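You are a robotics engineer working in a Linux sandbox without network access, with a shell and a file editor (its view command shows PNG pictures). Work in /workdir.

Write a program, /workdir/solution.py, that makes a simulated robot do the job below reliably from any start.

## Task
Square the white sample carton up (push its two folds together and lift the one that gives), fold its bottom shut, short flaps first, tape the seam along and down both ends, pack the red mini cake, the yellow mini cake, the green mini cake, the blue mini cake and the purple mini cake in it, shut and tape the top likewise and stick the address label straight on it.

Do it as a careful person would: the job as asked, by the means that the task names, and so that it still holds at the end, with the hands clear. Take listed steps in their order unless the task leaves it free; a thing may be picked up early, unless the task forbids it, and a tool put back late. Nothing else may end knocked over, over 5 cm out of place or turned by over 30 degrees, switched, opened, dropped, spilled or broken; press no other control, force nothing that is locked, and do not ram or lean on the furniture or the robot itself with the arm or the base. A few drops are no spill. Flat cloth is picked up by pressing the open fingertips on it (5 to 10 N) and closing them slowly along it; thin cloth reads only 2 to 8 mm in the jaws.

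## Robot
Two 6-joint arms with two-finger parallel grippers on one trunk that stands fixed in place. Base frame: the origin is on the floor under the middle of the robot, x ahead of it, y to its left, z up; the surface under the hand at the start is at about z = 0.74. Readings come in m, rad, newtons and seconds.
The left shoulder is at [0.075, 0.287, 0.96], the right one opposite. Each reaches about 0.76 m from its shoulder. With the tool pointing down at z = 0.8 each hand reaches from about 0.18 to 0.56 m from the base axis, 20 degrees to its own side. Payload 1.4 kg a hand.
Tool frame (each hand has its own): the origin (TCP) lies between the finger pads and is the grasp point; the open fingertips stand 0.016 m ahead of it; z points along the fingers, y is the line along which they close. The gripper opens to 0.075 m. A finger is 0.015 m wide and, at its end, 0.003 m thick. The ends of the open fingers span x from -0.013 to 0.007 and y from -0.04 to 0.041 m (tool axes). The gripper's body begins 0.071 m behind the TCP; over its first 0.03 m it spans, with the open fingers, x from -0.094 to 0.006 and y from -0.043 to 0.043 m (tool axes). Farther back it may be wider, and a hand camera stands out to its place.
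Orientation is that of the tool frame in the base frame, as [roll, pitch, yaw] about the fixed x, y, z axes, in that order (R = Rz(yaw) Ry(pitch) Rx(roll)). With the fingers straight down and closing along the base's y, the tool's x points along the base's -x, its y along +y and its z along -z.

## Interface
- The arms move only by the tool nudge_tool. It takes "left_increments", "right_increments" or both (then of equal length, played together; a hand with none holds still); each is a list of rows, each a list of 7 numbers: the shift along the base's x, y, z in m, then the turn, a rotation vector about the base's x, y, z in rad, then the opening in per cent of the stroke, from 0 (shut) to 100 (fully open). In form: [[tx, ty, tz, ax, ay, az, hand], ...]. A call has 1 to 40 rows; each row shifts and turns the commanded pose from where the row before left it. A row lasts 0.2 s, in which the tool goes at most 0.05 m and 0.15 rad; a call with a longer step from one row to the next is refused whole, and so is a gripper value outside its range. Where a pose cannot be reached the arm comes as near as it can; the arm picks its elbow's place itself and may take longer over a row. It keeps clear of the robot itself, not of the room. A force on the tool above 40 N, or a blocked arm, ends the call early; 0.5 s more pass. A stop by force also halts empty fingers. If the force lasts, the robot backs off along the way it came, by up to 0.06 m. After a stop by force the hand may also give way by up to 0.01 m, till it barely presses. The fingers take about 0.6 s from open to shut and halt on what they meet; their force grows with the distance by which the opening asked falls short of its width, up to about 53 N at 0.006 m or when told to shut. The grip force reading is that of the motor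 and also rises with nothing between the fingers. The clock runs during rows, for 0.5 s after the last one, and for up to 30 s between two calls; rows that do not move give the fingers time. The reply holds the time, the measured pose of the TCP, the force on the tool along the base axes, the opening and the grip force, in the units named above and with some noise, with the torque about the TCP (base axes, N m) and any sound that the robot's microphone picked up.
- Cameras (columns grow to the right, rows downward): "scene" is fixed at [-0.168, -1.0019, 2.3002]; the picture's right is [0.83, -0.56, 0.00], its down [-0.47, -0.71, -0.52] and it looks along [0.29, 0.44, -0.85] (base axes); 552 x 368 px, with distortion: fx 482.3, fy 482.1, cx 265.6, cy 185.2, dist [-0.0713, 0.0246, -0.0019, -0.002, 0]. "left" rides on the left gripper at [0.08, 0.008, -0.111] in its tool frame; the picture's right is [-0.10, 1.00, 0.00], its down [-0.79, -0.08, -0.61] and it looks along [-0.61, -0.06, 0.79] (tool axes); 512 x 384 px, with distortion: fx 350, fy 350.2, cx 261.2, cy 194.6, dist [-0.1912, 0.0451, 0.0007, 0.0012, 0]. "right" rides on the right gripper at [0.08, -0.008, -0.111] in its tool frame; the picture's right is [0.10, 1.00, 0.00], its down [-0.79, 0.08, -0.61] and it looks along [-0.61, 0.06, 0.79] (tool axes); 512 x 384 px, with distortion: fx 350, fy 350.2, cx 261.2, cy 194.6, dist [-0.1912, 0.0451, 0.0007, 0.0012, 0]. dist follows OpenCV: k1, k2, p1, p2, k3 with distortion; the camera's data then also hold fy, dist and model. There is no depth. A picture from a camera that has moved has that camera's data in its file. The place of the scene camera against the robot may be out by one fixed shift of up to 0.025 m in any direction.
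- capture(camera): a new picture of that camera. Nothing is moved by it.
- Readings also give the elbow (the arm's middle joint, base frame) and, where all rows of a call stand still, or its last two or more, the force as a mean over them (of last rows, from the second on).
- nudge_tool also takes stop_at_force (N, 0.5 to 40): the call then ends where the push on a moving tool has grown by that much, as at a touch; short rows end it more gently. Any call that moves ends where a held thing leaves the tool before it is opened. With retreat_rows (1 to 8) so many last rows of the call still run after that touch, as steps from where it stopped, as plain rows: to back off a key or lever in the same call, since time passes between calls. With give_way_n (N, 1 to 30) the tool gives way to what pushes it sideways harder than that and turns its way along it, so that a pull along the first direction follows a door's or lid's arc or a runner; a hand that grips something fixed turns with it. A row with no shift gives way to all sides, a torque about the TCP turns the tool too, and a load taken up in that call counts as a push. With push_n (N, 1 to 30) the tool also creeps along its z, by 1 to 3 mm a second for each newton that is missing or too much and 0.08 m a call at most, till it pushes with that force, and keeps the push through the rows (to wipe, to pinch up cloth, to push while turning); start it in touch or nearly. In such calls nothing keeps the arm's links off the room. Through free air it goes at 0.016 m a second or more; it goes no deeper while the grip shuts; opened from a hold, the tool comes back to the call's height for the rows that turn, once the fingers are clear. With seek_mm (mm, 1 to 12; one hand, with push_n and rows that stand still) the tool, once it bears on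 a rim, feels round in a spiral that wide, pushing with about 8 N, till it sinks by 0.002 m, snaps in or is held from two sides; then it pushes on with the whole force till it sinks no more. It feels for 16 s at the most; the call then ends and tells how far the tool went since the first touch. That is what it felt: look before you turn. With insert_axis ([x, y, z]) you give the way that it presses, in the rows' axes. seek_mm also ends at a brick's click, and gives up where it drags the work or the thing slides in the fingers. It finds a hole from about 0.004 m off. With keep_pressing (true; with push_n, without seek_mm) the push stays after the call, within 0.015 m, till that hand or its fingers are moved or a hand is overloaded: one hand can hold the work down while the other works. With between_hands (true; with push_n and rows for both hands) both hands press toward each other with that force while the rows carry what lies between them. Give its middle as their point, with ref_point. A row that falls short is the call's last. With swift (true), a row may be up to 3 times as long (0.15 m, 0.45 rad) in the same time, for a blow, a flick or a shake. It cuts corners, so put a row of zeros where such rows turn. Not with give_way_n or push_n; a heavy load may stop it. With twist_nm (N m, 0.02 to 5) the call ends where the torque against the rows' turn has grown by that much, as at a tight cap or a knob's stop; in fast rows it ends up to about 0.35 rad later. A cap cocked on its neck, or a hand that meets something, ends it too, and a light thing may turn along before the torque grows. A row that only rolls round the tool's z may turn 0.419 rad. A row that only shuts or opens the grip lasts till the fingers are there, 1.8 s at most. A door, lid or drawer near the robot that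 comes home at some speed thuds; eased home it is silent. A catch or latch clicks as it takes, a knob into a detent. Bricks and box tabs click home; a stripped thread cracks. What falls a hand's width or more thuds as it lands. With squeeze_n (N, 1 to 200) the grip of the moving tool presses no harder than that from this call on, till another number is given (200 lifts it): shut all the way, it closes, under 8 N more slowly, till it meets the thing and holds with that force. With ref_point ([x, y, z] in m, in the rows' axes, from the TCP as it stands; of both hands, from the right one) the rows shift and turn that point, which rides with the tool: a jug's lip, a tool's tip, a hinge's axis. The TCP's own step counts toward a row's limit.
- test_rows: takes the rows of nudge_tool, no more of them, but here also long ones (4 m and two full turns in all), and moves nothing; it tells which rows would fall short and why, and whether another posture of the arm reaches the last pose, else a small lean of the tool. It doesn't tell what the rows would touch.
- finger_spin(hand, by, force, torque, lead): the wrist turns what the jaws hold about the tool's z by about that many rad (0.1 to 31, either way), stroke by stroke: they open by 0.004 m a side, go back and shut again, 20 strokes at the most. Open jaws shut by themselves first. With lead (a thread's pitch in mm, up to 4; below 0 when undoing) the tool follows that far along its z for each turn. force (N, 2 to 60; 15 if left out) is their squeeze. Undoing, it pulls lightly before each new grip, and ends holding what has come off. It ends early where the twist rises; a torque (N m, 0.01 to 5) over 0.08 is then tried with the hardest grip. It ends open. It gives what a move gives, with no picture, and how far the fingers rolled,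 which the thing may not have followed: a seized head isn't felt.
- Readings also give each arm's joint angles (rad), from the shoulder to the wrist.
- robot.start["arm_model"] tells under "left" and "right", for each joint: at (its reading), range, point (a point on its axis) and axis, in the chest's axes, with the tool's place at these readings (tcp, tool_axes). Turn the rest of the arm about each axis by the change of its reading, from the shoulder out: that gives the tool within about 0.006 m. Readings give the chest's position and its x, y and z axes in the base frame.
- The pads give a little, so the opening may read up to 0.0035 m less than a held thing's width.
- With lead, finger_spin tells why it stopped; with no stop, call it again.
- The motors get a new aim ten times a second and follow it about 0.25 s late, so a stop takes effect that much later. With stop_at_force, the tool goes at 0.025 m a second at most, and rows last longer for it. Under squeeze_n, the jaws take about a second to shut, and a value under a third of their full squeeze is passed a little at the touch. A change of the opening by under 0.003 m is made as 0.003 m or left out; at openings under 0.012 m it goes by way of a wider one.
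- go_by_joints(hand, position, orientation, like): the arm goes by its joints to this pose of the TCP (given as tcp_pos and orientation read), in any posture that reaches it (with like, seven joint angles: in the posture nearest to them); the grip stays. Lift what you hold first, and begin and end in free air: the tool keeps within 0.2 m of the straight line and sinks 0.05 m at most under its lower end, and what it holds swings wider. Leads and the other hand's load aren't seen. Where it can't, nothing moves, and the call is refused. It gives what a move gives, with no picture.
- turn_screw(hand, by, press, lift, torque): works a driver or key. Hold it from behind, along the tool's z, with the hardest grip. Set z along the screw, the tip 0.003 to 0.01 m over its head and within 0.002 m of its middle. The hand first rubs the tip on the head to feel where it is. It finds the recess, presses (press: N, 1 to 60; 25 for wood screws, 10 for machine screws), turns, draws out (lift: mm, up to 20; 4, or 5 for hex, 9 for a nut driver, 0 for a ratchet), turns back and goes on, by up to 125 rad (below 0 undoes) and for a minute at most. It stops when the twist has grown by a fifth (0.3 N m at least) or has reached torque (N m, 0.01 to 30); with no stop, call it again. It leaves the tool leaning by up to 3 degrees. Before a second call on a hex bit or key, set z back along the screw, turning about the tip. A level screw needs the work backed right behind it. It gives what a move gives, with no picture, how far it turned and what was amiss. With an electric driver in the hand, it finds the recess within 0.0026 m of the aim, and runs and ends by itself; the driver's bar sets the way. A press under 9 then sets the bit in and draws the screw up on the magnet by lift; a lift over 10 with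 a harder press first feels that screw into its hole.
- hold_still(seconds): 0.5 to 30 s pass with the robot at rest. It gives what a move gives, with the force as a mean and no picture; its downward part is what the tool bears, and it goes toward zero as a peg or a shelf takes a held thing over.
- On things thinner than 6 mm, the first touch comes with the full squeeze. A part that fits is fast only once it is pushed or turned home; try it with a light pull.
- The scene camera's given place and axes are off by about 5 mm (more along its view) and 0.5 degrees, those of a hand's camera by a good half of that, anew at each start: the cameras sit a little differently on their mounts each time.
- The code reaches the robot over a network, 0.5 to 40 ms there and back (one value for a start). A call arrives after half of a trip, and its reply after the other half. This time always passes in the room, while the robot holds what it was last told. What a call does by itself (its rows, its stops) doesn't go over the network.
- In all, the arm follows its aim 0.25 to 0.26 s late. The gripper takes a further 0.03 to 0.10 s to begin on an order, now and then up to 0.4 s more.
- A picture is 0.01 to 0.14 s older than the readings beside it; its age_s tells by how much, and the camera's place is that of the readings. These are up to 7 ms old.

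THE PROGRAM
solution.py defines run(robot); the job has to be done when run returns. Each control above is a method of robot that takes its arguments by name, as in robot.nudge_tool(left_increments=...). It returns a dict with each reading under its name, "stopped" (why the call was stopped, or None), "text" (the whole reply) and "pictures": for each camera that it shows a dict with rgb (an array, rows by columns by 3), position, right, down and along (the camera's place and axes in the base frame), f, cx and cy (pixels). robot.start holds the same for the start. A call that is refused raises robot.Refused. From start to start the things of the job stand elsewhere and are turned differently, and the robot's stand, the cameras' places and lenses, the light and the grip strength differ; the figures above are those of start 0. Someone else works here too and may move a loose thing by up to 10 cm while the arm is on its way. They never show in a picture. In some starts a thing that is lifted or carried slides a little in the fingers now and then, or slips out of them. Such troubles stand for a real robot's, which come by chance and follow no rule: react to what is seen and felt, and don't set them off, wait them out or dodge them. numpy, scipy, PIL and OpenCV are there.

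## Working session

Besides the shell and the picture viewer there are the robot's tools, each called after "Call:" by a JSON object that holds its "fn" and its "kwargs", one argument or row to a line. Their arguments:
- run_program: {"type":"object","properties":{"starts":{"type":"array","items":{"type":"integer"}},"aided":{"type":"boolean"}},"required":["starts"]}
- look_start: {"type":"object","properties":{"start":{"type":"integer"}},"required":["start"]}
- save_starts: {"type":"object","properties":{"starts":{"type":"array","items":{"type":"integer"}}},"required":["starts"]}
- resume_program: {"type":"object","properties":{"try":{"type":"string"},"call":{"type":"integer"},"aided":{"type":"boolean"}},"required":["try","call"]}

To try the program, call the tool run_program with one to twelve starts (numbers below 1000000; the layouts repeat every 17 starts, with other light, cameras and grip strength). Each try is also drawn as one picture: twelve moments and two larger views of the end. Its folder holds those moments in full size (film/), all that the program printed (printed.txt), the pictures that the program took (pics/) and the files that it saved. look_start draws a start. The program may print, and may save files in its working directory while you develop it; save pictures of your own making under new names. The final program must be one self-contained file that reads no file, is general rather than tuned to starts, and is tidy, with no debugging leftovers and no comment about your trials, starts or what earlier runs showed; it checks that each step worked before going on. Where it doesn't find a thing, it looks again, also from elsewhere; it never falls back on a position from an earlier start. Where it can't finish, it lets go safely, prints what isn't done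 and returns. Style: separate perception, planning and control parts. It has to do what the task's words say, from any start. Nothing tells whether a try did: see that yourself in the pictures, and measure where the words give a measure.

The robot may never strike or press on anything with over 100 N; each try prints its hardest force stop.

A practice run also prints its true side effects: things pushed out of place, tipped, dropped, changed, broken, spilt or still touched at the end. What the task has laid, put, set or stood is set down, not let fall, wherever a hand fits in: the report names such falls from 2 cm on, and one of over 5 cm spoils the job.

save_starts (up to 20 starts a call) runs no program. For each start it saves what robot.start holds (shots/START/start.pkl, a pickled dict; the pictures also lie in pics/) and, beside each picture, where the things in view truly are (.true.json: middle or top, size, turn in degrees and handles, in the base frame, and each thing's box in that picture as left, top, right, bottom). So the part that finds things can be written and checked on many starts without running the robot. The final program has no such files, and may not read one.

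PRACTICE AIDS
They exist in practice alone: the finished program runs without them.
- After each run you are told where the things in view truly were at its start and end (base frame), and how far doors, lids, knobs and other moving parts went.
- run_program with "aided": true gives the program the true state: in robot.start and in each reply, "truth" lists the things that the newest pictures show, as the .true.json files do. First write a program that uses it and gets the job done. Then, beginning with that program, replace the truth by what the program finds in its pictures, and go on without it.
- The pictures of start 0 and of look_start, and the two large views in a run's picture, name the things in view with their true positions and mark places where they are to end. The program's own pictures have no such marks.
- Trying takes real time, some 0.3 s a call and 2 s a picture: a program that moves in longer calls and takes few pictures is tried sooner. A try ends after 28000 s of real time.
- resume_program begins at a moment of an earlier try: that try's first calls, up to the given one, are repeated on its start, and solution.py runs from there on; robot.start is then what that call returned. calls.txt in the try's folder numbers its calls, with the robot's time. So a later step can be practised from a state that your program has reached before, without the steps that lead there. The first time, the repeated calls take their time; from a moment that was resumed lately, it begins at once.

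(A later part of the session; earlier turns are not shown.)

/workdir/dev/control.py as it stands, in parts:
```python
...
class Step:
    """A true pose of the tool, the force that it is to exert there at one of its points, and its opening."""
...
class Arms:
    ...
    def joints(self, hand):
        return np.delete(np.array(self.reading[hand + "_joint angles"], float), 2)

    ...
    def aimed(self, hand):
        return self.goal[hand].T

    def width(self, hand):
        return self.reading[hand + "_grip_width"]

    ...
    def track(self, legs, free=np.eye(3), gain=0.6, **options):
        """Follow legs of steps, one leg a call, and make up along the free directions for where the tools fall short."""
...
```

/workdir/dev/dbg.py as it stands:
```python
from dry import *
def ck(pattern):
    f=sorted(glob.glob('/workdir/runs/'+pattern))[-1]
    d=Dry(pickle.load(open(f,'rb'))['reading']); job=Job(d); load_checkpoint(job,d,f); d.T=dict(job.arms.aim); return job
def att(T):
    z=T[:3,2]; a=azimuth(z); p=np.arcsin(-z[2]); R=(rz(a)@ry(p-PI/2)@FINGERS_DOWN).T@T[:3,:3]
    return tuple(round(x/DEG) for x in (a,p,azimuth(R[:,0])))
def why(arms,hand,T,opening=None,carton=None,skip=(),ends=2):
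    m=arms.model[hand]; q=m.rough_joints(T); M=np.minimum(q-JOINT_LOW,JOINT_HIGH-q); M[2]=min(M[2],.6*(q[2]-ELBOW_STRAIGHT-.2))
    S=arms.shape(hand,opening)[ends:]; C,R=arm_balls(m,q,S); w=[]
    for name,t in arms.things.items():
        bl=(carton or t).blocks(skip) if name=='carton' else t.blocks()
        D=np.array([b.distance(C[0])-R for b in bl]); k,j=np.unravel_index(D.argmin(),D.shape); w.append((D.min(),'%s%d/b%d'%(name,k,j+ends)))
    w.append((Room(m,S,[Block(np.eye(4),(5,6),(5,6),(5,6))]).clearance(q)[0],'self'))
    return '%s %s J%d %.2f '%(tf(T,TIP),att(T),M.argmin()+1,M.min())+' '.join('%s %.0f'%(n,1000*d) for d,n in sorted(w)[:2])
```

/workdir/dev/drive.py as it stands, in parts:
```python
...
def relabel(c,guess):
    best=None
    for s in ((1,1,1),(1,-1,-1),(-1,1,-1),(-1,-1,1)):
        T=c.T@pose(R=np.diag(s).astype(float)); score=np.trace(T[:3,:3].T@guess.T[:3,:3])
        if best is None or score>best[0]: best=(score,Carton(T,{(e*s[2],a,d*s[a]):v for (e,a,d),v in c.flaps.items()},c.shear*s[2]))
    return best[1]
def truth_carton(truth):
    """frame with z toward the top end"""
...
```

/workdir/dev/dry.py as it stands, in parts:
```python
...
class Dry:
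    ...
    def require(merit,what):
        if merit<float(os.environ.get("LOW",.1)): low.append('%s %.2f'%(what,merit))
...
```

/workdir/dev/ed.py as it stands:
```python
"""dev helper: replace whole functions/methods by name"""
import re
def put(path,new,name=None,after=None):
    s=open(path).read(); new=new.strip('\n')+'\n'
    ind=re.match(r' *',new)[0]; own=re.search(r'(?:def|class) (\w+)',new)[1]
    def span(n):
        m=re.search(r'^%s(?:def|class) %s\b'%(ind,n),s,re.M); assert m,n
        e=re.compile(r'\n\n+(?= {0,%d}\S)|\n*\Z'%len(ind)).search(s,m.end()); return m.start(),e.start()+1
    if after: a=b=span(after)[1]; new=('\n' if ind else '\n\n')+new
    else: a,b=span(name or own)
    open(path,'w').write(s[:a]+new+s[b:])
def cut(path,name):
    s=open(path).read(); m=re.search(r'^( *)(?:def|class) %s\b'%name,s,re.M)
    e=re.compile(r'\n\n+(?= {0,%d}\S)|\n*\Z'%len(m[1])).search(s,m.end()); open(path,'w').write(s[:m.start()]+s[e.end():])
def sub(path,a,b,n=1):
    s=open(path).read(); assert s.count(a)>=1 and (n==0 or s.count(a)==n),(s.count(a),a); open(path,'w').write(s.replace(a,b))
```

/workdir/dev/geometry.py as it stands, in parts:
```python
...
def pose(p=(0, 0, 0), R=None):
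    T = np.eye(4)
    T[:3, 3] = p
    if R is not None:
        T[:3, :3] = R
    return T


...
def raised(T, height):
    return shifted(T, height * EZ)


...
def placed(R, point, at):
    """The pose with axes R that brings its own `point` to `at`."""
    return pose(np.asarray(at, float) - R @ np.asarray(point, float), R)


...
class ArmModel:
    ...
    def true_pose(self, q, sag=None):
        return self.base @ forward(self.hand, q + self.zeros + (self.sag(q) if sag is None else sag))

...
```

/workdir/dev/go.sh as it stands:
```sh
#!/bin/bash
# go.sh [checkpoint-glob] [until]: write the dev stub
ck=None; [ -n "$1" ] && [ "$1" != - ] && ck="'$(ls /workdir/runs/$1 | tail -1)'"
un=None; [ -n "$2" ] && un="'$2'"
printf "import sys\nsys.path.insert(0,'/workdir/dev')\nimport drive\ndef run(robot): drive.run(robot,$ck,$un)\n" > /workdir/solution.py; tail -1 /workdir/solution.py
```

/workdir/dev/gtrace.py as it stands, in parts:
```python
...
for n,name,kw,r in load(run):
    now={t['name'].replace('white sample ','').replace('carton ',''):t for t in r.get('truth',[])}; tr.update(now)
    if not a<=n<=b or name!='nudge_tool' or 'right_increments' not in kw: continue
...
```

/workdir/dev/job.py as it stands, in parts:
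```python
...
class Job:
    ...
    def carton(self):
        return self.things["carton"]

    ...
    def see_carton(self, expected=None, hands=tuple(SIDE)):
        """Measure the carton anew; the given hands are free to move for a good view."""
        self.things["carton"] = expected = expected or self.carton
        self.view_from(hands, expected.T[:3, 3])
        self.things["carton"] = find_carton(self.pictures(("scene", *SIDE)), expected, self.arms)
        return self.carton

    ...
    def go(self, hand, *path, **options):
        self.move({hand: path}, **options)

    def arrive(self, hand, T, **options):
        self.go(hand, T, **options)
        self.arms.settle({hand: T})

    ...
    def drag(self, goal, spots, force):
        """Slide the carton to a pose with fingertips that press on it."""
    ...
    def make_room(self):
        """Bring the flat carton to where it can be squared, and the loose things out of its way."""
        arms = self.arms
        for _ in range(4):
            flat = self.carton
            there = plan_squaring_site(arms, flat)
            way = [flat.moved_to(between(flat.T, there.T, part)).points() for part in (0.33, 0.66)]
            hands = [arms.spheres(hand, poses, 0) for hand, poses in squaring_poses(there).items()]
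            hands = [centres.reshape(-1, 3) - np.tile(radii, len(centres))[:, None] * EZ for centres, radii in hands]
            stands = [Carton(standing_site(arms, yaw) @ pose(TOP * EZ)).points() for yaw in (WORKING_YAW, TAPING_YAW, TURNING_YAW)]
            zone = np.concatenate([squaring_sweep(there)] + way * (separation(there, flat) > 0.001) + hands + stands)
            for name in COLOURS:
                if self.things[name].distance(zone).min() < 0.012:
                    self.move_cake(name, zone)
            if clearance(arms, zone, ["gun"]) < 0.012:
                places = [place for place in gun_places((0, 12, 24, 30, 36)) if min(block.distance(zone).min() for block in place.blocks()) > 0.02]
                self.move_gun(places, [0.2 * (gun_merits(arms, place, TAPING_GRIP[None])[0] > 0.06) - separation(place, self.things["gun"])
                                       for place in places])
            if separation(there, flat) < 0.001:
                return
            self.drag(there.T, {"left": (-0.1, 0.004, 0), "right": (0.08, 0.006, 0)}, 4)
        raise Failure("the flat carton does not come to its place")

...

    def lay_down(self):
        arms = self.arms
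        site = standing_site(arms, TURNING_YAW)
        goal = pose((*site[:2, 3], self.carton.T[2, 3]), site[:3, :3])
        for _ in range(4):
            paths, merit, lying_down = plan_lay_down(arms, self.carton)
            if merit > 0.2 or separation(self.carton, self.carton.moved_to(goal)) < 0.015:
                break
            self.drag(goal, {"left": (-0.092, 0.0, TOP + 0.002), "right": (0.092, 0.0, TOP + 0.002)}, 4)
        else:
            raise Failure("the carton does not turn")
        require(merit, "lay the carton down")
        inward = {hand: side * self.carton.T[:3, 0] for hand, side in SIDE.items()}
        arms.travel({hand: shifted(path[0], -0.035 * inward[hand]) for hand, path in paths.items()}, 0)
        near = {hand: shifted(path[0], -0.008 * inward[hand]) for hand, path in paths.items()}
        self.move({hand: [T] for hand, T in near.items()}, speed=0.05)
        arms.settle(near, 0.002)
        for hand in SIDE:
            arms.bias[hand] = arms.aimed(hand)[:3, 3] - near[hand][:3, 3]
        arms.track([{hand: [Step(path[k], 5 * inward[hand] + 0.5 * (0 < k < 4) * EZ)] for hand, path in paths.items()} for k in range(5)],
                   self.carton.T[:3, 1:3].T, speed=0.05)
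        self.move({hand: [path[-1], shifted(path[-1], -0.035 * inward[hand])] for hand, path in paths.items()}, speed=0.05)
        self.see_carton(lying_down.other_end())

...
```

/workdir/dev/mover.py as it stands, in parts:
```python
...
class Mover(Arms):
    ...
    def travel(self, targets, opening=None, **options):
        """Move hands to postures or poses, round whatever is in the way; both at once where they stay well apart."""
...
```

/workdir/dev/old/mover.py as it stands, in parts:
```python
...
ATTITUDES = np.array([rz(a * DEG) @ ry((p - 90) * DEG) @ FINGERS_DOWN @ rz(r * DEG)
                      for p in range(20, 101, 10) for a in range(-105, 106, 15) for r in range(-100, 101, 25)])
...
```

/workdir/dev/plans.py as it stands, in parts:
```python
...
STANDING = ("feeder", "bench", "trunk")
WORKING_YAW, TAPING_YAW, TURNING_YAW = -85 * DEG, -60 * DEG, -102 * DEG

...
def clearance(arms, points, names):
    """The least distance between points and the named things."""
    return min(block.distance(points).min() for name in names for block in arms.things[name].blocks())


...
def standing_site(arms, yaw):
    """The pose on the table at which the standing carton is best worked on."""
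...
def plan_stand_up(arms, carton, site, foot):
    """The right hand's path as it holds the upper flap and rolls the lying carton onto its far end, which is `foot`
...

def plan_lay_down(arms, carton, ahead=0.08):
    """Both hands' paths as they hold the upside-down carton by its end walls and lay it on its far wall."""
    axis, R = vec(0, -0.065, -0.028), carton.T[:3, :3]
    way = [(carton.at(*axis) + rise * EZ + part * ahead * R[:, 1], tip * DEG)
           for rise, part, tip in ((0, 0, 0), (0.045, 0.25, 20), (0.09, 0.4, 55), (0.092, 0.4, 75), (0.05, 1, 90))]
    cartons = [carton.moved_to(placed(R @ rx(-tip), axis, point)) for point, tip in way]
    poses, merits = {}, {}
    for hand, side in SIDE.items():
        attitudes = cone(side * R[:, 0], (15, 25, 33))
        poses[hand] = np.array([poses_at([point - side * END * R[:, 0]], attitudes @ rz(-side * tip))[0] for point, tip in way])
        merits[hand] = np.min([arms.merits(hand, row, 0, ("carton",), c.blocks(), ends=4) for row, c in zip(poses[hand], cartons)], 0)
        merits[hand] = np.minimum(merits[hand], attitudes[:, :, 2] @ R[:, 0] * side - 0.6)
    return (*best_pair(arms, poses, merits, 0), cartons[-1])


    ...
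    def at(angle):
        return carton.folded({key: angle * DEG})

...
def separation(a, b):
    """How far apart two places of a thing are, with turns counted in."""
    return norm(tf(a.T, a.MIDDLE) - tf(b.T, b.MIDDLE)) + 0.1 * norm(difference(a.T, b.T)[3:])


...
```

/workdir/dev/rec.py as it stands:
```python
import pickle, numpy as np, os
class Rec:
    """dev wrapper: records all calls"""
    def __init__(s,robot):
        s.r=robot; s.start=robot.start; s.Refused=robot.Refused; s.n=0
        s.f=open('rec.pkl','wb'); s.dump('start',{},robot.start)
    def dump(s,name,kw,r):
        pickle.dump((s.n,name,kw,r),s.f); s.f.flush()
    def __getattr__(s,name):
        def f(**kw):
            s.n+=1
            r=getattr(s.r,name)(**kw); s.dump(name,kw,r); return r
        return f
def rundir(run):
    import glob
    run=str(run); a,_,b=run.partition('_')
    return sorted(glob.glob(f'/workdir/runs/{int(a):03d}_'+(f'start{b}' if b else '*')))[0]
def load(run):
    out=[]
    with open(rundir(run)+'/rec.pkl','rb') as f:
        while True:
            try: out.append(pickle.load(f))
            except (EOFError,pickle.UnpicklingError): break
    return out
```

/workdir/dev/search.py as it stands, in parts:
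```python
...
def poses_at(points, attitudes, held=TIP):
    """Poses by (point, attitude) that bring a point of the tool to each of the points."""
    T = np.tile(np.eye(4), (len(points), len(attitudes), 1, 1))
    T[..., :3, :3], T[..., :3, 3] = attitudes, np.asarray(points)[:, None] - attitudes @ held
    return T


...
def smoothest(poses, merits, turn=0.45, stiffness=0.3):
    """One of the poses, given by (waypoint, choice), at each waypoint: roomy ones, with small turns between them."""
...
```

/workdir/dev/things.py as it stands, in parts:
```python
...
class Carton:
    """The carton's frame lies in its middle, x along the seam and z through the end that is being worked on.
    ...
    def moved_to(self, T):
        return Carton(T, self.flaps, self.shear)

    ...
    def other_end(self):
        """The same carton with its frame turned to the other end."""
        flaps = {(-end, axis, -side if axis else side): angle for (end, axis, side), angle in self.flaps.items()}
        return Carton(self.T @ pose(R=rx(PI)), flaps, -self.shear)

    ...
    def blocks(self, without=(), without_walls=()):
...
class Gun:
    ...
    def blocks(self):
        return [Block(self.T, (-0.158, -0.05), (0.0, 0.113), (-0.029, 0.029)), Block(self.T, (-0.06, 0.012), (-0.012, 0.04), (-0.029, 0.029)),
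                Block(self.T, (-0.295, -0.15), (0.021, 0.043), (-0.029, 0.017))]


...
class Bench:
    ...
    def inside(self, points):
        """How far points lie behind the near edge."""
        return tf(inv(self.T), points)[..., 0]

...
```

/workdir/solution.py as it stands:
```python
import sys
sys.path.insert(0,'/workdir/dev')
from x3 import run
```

```bash
cd /workdir/dev && cat > /tmp/t.py <<'E'
from dbg import *
from rec import load
for run,calls in (('56_3',(346,347)),('57_3',(347,348)),('60_3',(363,379,388))):
    M=ck('056_start3/ck_331*').arms.model
    for n,name,kw,r in load(run):
        if n in calls:
            now={t['name'].replace('white sample ','').replace('carton ',''):t for t in r.get('truth',[])}
            c=relabel(truth_carton(now)[0],Carton(pose(R=rz(-1.5))))
            print(run,n,*['%s %s n_tool %s w %.4f'%(h[0],(1000*tf(T,TIP)).round(),(SIDE[h]*T[0,:3]).round(2),r[h+'_grip_width']) for h in SIDE for T in [inv(c.T)@M[h].true_pose(np.delete(r[h+'_joint angles'],2))]])
E
./py /tmp/t.py | tr -s ' '; ls old/exp | tr '\n' ' '; ls ../runs | tr '\n' ' ' | cut -c1-600
```

```text
56_3 346 l [-123. -71. -24.] n_tool [0.02 0.25 0.97] w 0.0000 r [123. -67. -27.] n_tool [ 0.53 -0. 0.85] w 0.0000
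56_3 347 l [-123. -71. -24.] n_tool [-0.07 0.26 0.96] w 0.0000 r [123. -77. -14.] n_tool [ 0.5 -0.21 0.84] w 0.0000
57_3 347 l [-123. -66. -24.] n_tool [-0.19 0.36 0.91] w 0.0000 r [122. -67. -26.] n_tool [-0.26 0.48 0.84] w 0.0000
57_3 348 l [-123. -43. 8.] n_tool [-0.3 0.29 0.91] w 0.0000 r [121. -49. 17.] n_tool [-0.07 0.55 0.83] w 0.0000
60_3 363 l [-125. -66. -26.] n_tool [-0.34 0.22 0.91] w 0.0000 r [121. -65. -27.] n_tool [0.29 0.46 0.84] w 0.0000
60_3 379 l [-134. -64. -24.] n_tool [-0.36 0.21 0.91] w 0.0000 r [132. -65. -32.] n_tool [0.26 0.47 0.84] w 0.0000
Traceback (most recent call last):
 File "/tmp/t.py", line 9, in <module>
 print(run,n,*['%s %s n_tool %s w %.4f'%(h[0],(1000*tf(T,TIP)).round(),(SIDE[h]*T[0,:3]).round(2),r[h+'_grip_width']) for h in SIDE for T in [inv(c.T)@M[h].true_pose(np.delete(r[h+'_joint angles'],2))]])
 ~^^^^^^^^^^^^^^^^^^^
KeyError: 'left_joint angles'
__pycache__ ba.py cam0.py ctl0.py exp10.py exp11.py exp12.py exp13.py exp14.py exp15.py exp16.py exp17.py exp18.py exp19.py exp20.py exp21.py exp22.py exp23.py exp24.py exp25.py exp26.py exp3.py exp4.py exp5.py exp6.py exp7.py exp8.py exp9.py fitk.py fric.py gunlook.py gunr.py hold1.py hold2.py kin.py mba.py mosaic.py ovl.py pick_survey.py selfc.py sfm.py stiff.py stiff2.py t2s.py tumb0.py tumb1.py tumb2.py tumb3.py tumb4.py 002_start1 003_start6 004_start6 005_start3 005_start4 006_start10 006_start11 006_start15 006_start3 007_start3 008_start3 009_start3 010_start3 011_start3 012_start3 013_start3 014_start3 015_start3 016_start3 017_start3 018_start3 019_start3 020_start3 021_start3 022_start3 023_start3 024_start3 025_start3 026_start3 027_start3 028_start3 029_start3 030_start3 031_start3 032_start3 033_start3 034_start3 035_start3 036_start3 037_start3 038_start3 039_start3 040_start3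 041_start3 042_start3 043_start3 044_start15 044_start3 045_start15 045_start3 046_start3 047_start3 048_start3 049_start3 0
```

```bash
cd /workdir/dev
cp job.py old/job_v2.py; cp plans.py old/plans_v2.py; cat > /tmp/e.py <<'E'
from ed import *
put('plans.py','''def plan_lay_down(arms, carton):
    """The right fingertip presses beside the far top edge of the upside-down carton, tips it beyond its balance and lets it down
    by sliding up its face. Returns the path, its merit and the lying carton."""
    foot, spot = vec(0, (WIDTH + CARD) / 2, -HEIGHT / 2 - FLAP), vec(0, 0.066, TOP)
    cartons = [carton.moved_to(carton.T @ placed(rx(-tip * DEG), foot, foot - slide * EY))
               for tip, slide in ((0, 0), (12, 0), (24, 0), (35, 0.012), (45, 0.034), (56, 0.034), (64, 0.034), (90, 0.04))]
    points = [c.at(*spot) for c in cartons[:5]]
    poses = poses_at(points + [points[-1] + rise * EZ for rise in (0.03, 0.06, 0.11)], ATTITUDES)
    merits = [np.minimum(arms.merits("right", row, 0, ("carton",), c.blocks(), ends=6), -ATTITUDES[:, :, 2] @ c.T[:3, 2] - upright)
              for row, c, upright in zip(poses, cartons, (0.65, 0.6, 0.5, 0.3, 0.1, -1, -1, -1))]
    return (*smoothest(poses, merits), cartons[-1].other_end())
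''')
put('plans.py','''def plan_turning_site(arms, carton):
    """The upside-down carton at the nearest place where it can be laid down and then stood on its bottom."""
    others = [name for name in arms.things if name not in ("carton", "table")]
    sites = [carton] + [carton.moved_to(pose((x, y, carton.T[2, 3]), rz(yaw * DEG)))
                        for x in np.arange(0.33, 0.47, 0.025) for y in np.arange(-0.33, -0.2, 0.03) for yaw in (-70, -82, -94)]
    sites.sort(key=lambda site: separation(site, carton))
    stand, found = standing_site(arms, WORKING_YAW), (-9, carton)
    for site in sites:
        sweep = np.concatenate([site.points(), site.points() + 0.19 * site.T[:3, 1]])
        merit = 10 * min(clearance(arms, sweep, others), arms.things["bench"].inside(sweep).min() + 0.035)
        if merit > found[0]:
            _, laying, lying_down = plan_lay_down(arms, site)
            merit = min(merit, laying)
        if merit > found[0]:
            merit = min(merit, plan_stand_up(arms, lying_down, stand, TOP)[2])
        if merit > found[0]:
            found = (merit, site)
        if merit > (0.05 if site is carton else 0.15):
            break
    require(found[0], "turn the carton over")
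    return carton if separation(found[1], carton) < 0.015 else found[1]
''',after='plan_lay_down')
put('job.py','''    def lay_down(self):
        arms = self.arms
        for _ in range(3):
            there = plan_turning_site(arms, self.carton)
            if there is self.carton:
                break
            self.drag(there.T, {"left": (-0.092, 0.0, TOP + 0.002), "right": (0.092, 0.0, TOP + 0.002)}, 4)
        path, merit, lying_down = plan_lay_down(arms, self.carton)
        require(merit, "lay the carton down")
        arms.travel({"left": PARK["left"], "right": raised(path[0], 0.04)}, 0)
        self.arrive("right", raised(path[0], 0.008), speed=0.06)
        arms.bias["right"] = (arms.aimed("right") - raised(path[0], 0.008))[:3, 3]
        arms.track([{"right": [Step(T, -force * EZ)]} for T, force in zip(path, (4, 4, 3, 2, 1.5))], np.eye(3)[:2], speed=0.04)
        self.go("right", *path[5:], speed=0.03)
        self.see_carton(lying_down)
''')
sub('plans.py','WORKING_YAW, TAPING_YAW, TURNING_YAW = -85 * DEG, -60 * DEG, -102 * DEG','WORKING_YAW, TAPING_YAW = -85 * DEG, -60 * DEG')
sub('job.py','(WORKING_YAW, TAPING_YAW, TURNING_YAW)','(WORKING_YAW, TAPING_YAW)')
E
./py /tmp/e.py; cat > /tmp/t.py <<'E'
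from dbg import *
j=ck('056_start3/ck_331*'); a=j.arms; c=j.carton; del a.things['bench']
for x in (.33,.37,.41,.45):
    print(x,[round(plan_lay_down(a,c.moved_to(pose((x,-.26,c.T[2,3]),rz(yaw*DEG))))[1],2) for yaw in (-60,-75,-90)],[att(T) for T in plan_lay_down(a,c.moved_to(pose((x,-.26,c.T[2,3]),rz(-75*DEG))))[0]][::2])
E
./py /tmp/t.py;  LOW=.9 python dry.py /workdir/runs/056_start3/ck_331_b_tape.pkl t_spread 2>&1 | sed 's/; look [0-9.]*//g' | tail -30; ./go.sh '056_start3/ck_331*'
```

```text
0.33 [(0.33), (0.31), (0.33)] [(30, 80, -50), (30, 80, -50), (30, 80, -50), (30, 70, -50)]
0.37 [(0.3), (0.27), (0.27)] [(30, 80, -75), (30, 80, -75), (30, 80, -75), (30, 70, -75)]
0.41 [(0.2), (0.15), (0.16)] [(-30, 70, 50), (-30, 70, 50), (-30, 70, 50), (-15, 70, 75)]
0.45 [(0.06), (0.02), (0.02)] [(0, 70, -100), (0, 70, -100), (15, 70, -75), (15, 60, -75)]
lay         40s cpu 3.8 turn the carton over 0.17; drag the carton 0.22; turn the carton over 0.17; lay the carton down 0.17
stand2      19s cpu 0.6 stand the carton up 0.58
t_spread    25s cpu 0.6 spread the long flaps 0.10
total 84 s
def run(robot): drive.run(robot,'/workdir/runs/056_start3/ck_331_b_tape.pkl',None)
```

```bash
cd /workdir && cat solution.py && wc -l dev/*.py
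```

```text
import sys
sys.path.insert(0,'/workdir/dev')
import drive
def run(robot): drive.run(robot,'/workdir/runs/056_start3/ck_331_b_tape.pkl',None)
   197 dev/control.py
     9 dev/crop.py
    15 dev/dbg.py
   100 dev/drive.py
    68 dev/dry.py
    16 dev/ed.py
     2 dev/finders.py
   230 dev/geometry.py
    12 dev/gtrace.py
   462 dev/job.py
    55 dev/lab.py
    46 dev/lab2.py
    28 dev/layouts.py
    14 dev/mont.py
    90 dev/mover.py
   138 dev/planning.py
   377 dev/plans.py
    24 dev/rec.py
   124 dev/search.py
     7 dev/stub.py
    17 dev/survey.py
   157 dev/things.py
    21 dev/trace.py
   212 dev/views.py
    12 dev/x1.py
    19 dev/x2.py
    16 dev/x3.py
     6 dev/xp.py
  2474 total
```

Call:
{"fn": "resume_program", "kwargs": {
  "try": "056_start3",
  "call": 331,
  "aided": true
}}

```text
start 3: the program ran to its end; ended at 595 s after 42 calls; force stops 0; side effects: none; picture: runs/061_start3/film.png
truly, at the start (base frame, m): white sample carton middle [0.372, -0.214, 0.742], turned -88.0 degrees; mini cake middle [0.294, 0.19, 0.76], turned 18.0 degrees; white sample carton inside top [0.327, -0.216, 0.828], turned -88.0 degrees; mini cake middle [0.327, 0.031, 0.76], turned -106.0 degrees; mini cake middle [0.42, -0.016, 0.76], turned -171.0 degrees; mini cake middle [0.541, -0.087, 0.76], turned 9.0 degrees; mini cake middle [0.376, 0.221, 0.76], turned -108.0 degrees; address label middle [0.537, 0.071, 0.815], turned -88.0 degrees; white sample carton left bottom flap middle [0.28, -0.183, 0.749], turned to 0.0 degrees (shut 90.0, open 0.0); white sample carton left wall middle [0.37, -0.179, 0.749], turned to 2.0 degrees (shut 90.0, open 0.0); white sample carton front bottom flap middle [0.278, -0.218,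 0.742], turned to 0.0 degrees (shut 90.0, open 0.0); white sample carton left top flap middle [0.46, -0.175, 0.749], turned to 0.0 degrees (shut 90.0, open 0.0); white sample carton front top flap middle [0.465, -0.21, 0.742], turned to 0.0 degrees (shut 90.0, open 0.0); white sample carton back bottom flap middle [0.285, -0.388, 0.752], turned to 0.0 degrees (shut 90.0, open 0.0); white sample carton back wall middle [0.379, -0.384, 0.752], turned to 178.0 degrees (shut 90.0, open 0.0); white sample carton right bottom flap middle [0.29, -0.423, 0.745], turned to -0.0 degrees (shut 90.0, open 0.0)
truly, at the end (base frame, m): white sample carton middle [0.293, -0.256, 0.876], turned -80.0 degrees; mini cake middle [0.294, 0.19, 0.76], turned 18.0 degrees; white sample carton inside top [0.379, -0.241, 0.921], turned -80.0 degrees; mini cake middle [0.327, 0.031, 0.76], turned -106.0 degrees; mini cake middle [0.546, -0.051, 0.76], turned 9.0 degrees; mini cake middle [0.376, 0.221, 0.76], turned -108.0 degrees; address label middle [0.537, 0.071, 0.815], turned -88.0 degrees; white sample carton back bottom flap middle [0.423, -0.239, 0.927], turned to 90.2 degrees (shut 90.0, open 0.0); white sample carton left bottom flap middle [0.364, -0.166, 0.923], turned to 90.0 degrees (shut 90.0, open 0.0); white sample carton front bottom flap middle [0.336, -0.248, 0.927], turned to 90.2 degrees (shut 90.0, open 0.0); white sample carton right bottom flap middle [0.395, -0.321, 0.922], turned to 92.0 degrees (shut 90.0, open 0.0); white sample carton back wall middle [0.465, -0.231, 0.876], turned to 92.1 degrees (shut 90.0, open 0.0); white sample carton left wall middle [0.358, -0.124, 0.876], turned to 87.9 degrees (shut 90.0, open 0.0); white sample carton right wall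 middle [0.401, -0.364, 0.876], turned to 87.9 degrees (shut 90.0, open 0.0); label feeder middle [0.563, 0.072, 0.777], turned -88.0 degrees; white sample carton back top flap middle [0.465, -0.231, 0.783], turned to 0.7 degrees (shut 90.0, open 0.0)
truly, parts that move: white sample carton left bottom flap turns from 90 (shut) to 0 (open) degrees: 0 at the start, 0 to 90 on the way, 90 at the end; white sample carton left wall turns from 90 (shut) to 0 (open) degrees: 2 at the start, 2 to 87.9 on the way, 87.9 at the end; white sample carton front bottom flap turns from 90 (shut) to 0 (open) degrees: 0 at the start, 0 to 90.2 on the way, 90.2 at the end; white sample carton left top flap turns from 90 (shut) to 0 (open) degrees: 0 at the start, 0 to 0.8 on the way, 0.8 at the end; white sample carton front top flap turns from 90 (shut) to 0 (open) degrees: 0 at the start, 0 to 0.8 on the way, 0.5 at the end; white sample carton back bottom flap turns from 90 (shut) to 0 (open) degrees: 0 at the start, 0 to 90.3 on the way, 90.2 at the end; white sample carton back wall turns from 90 (shut) to 0 (open) degrees: 178 at the start, 92.1 to 178 on the way, 92.1 at the end; white sample carton right bottom flap turns from 90 (shut) to 0 (open) degrees: -0 at the start, -0 to 92.6 on the way, 92 at the end
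FAILED 370 unexpected
```

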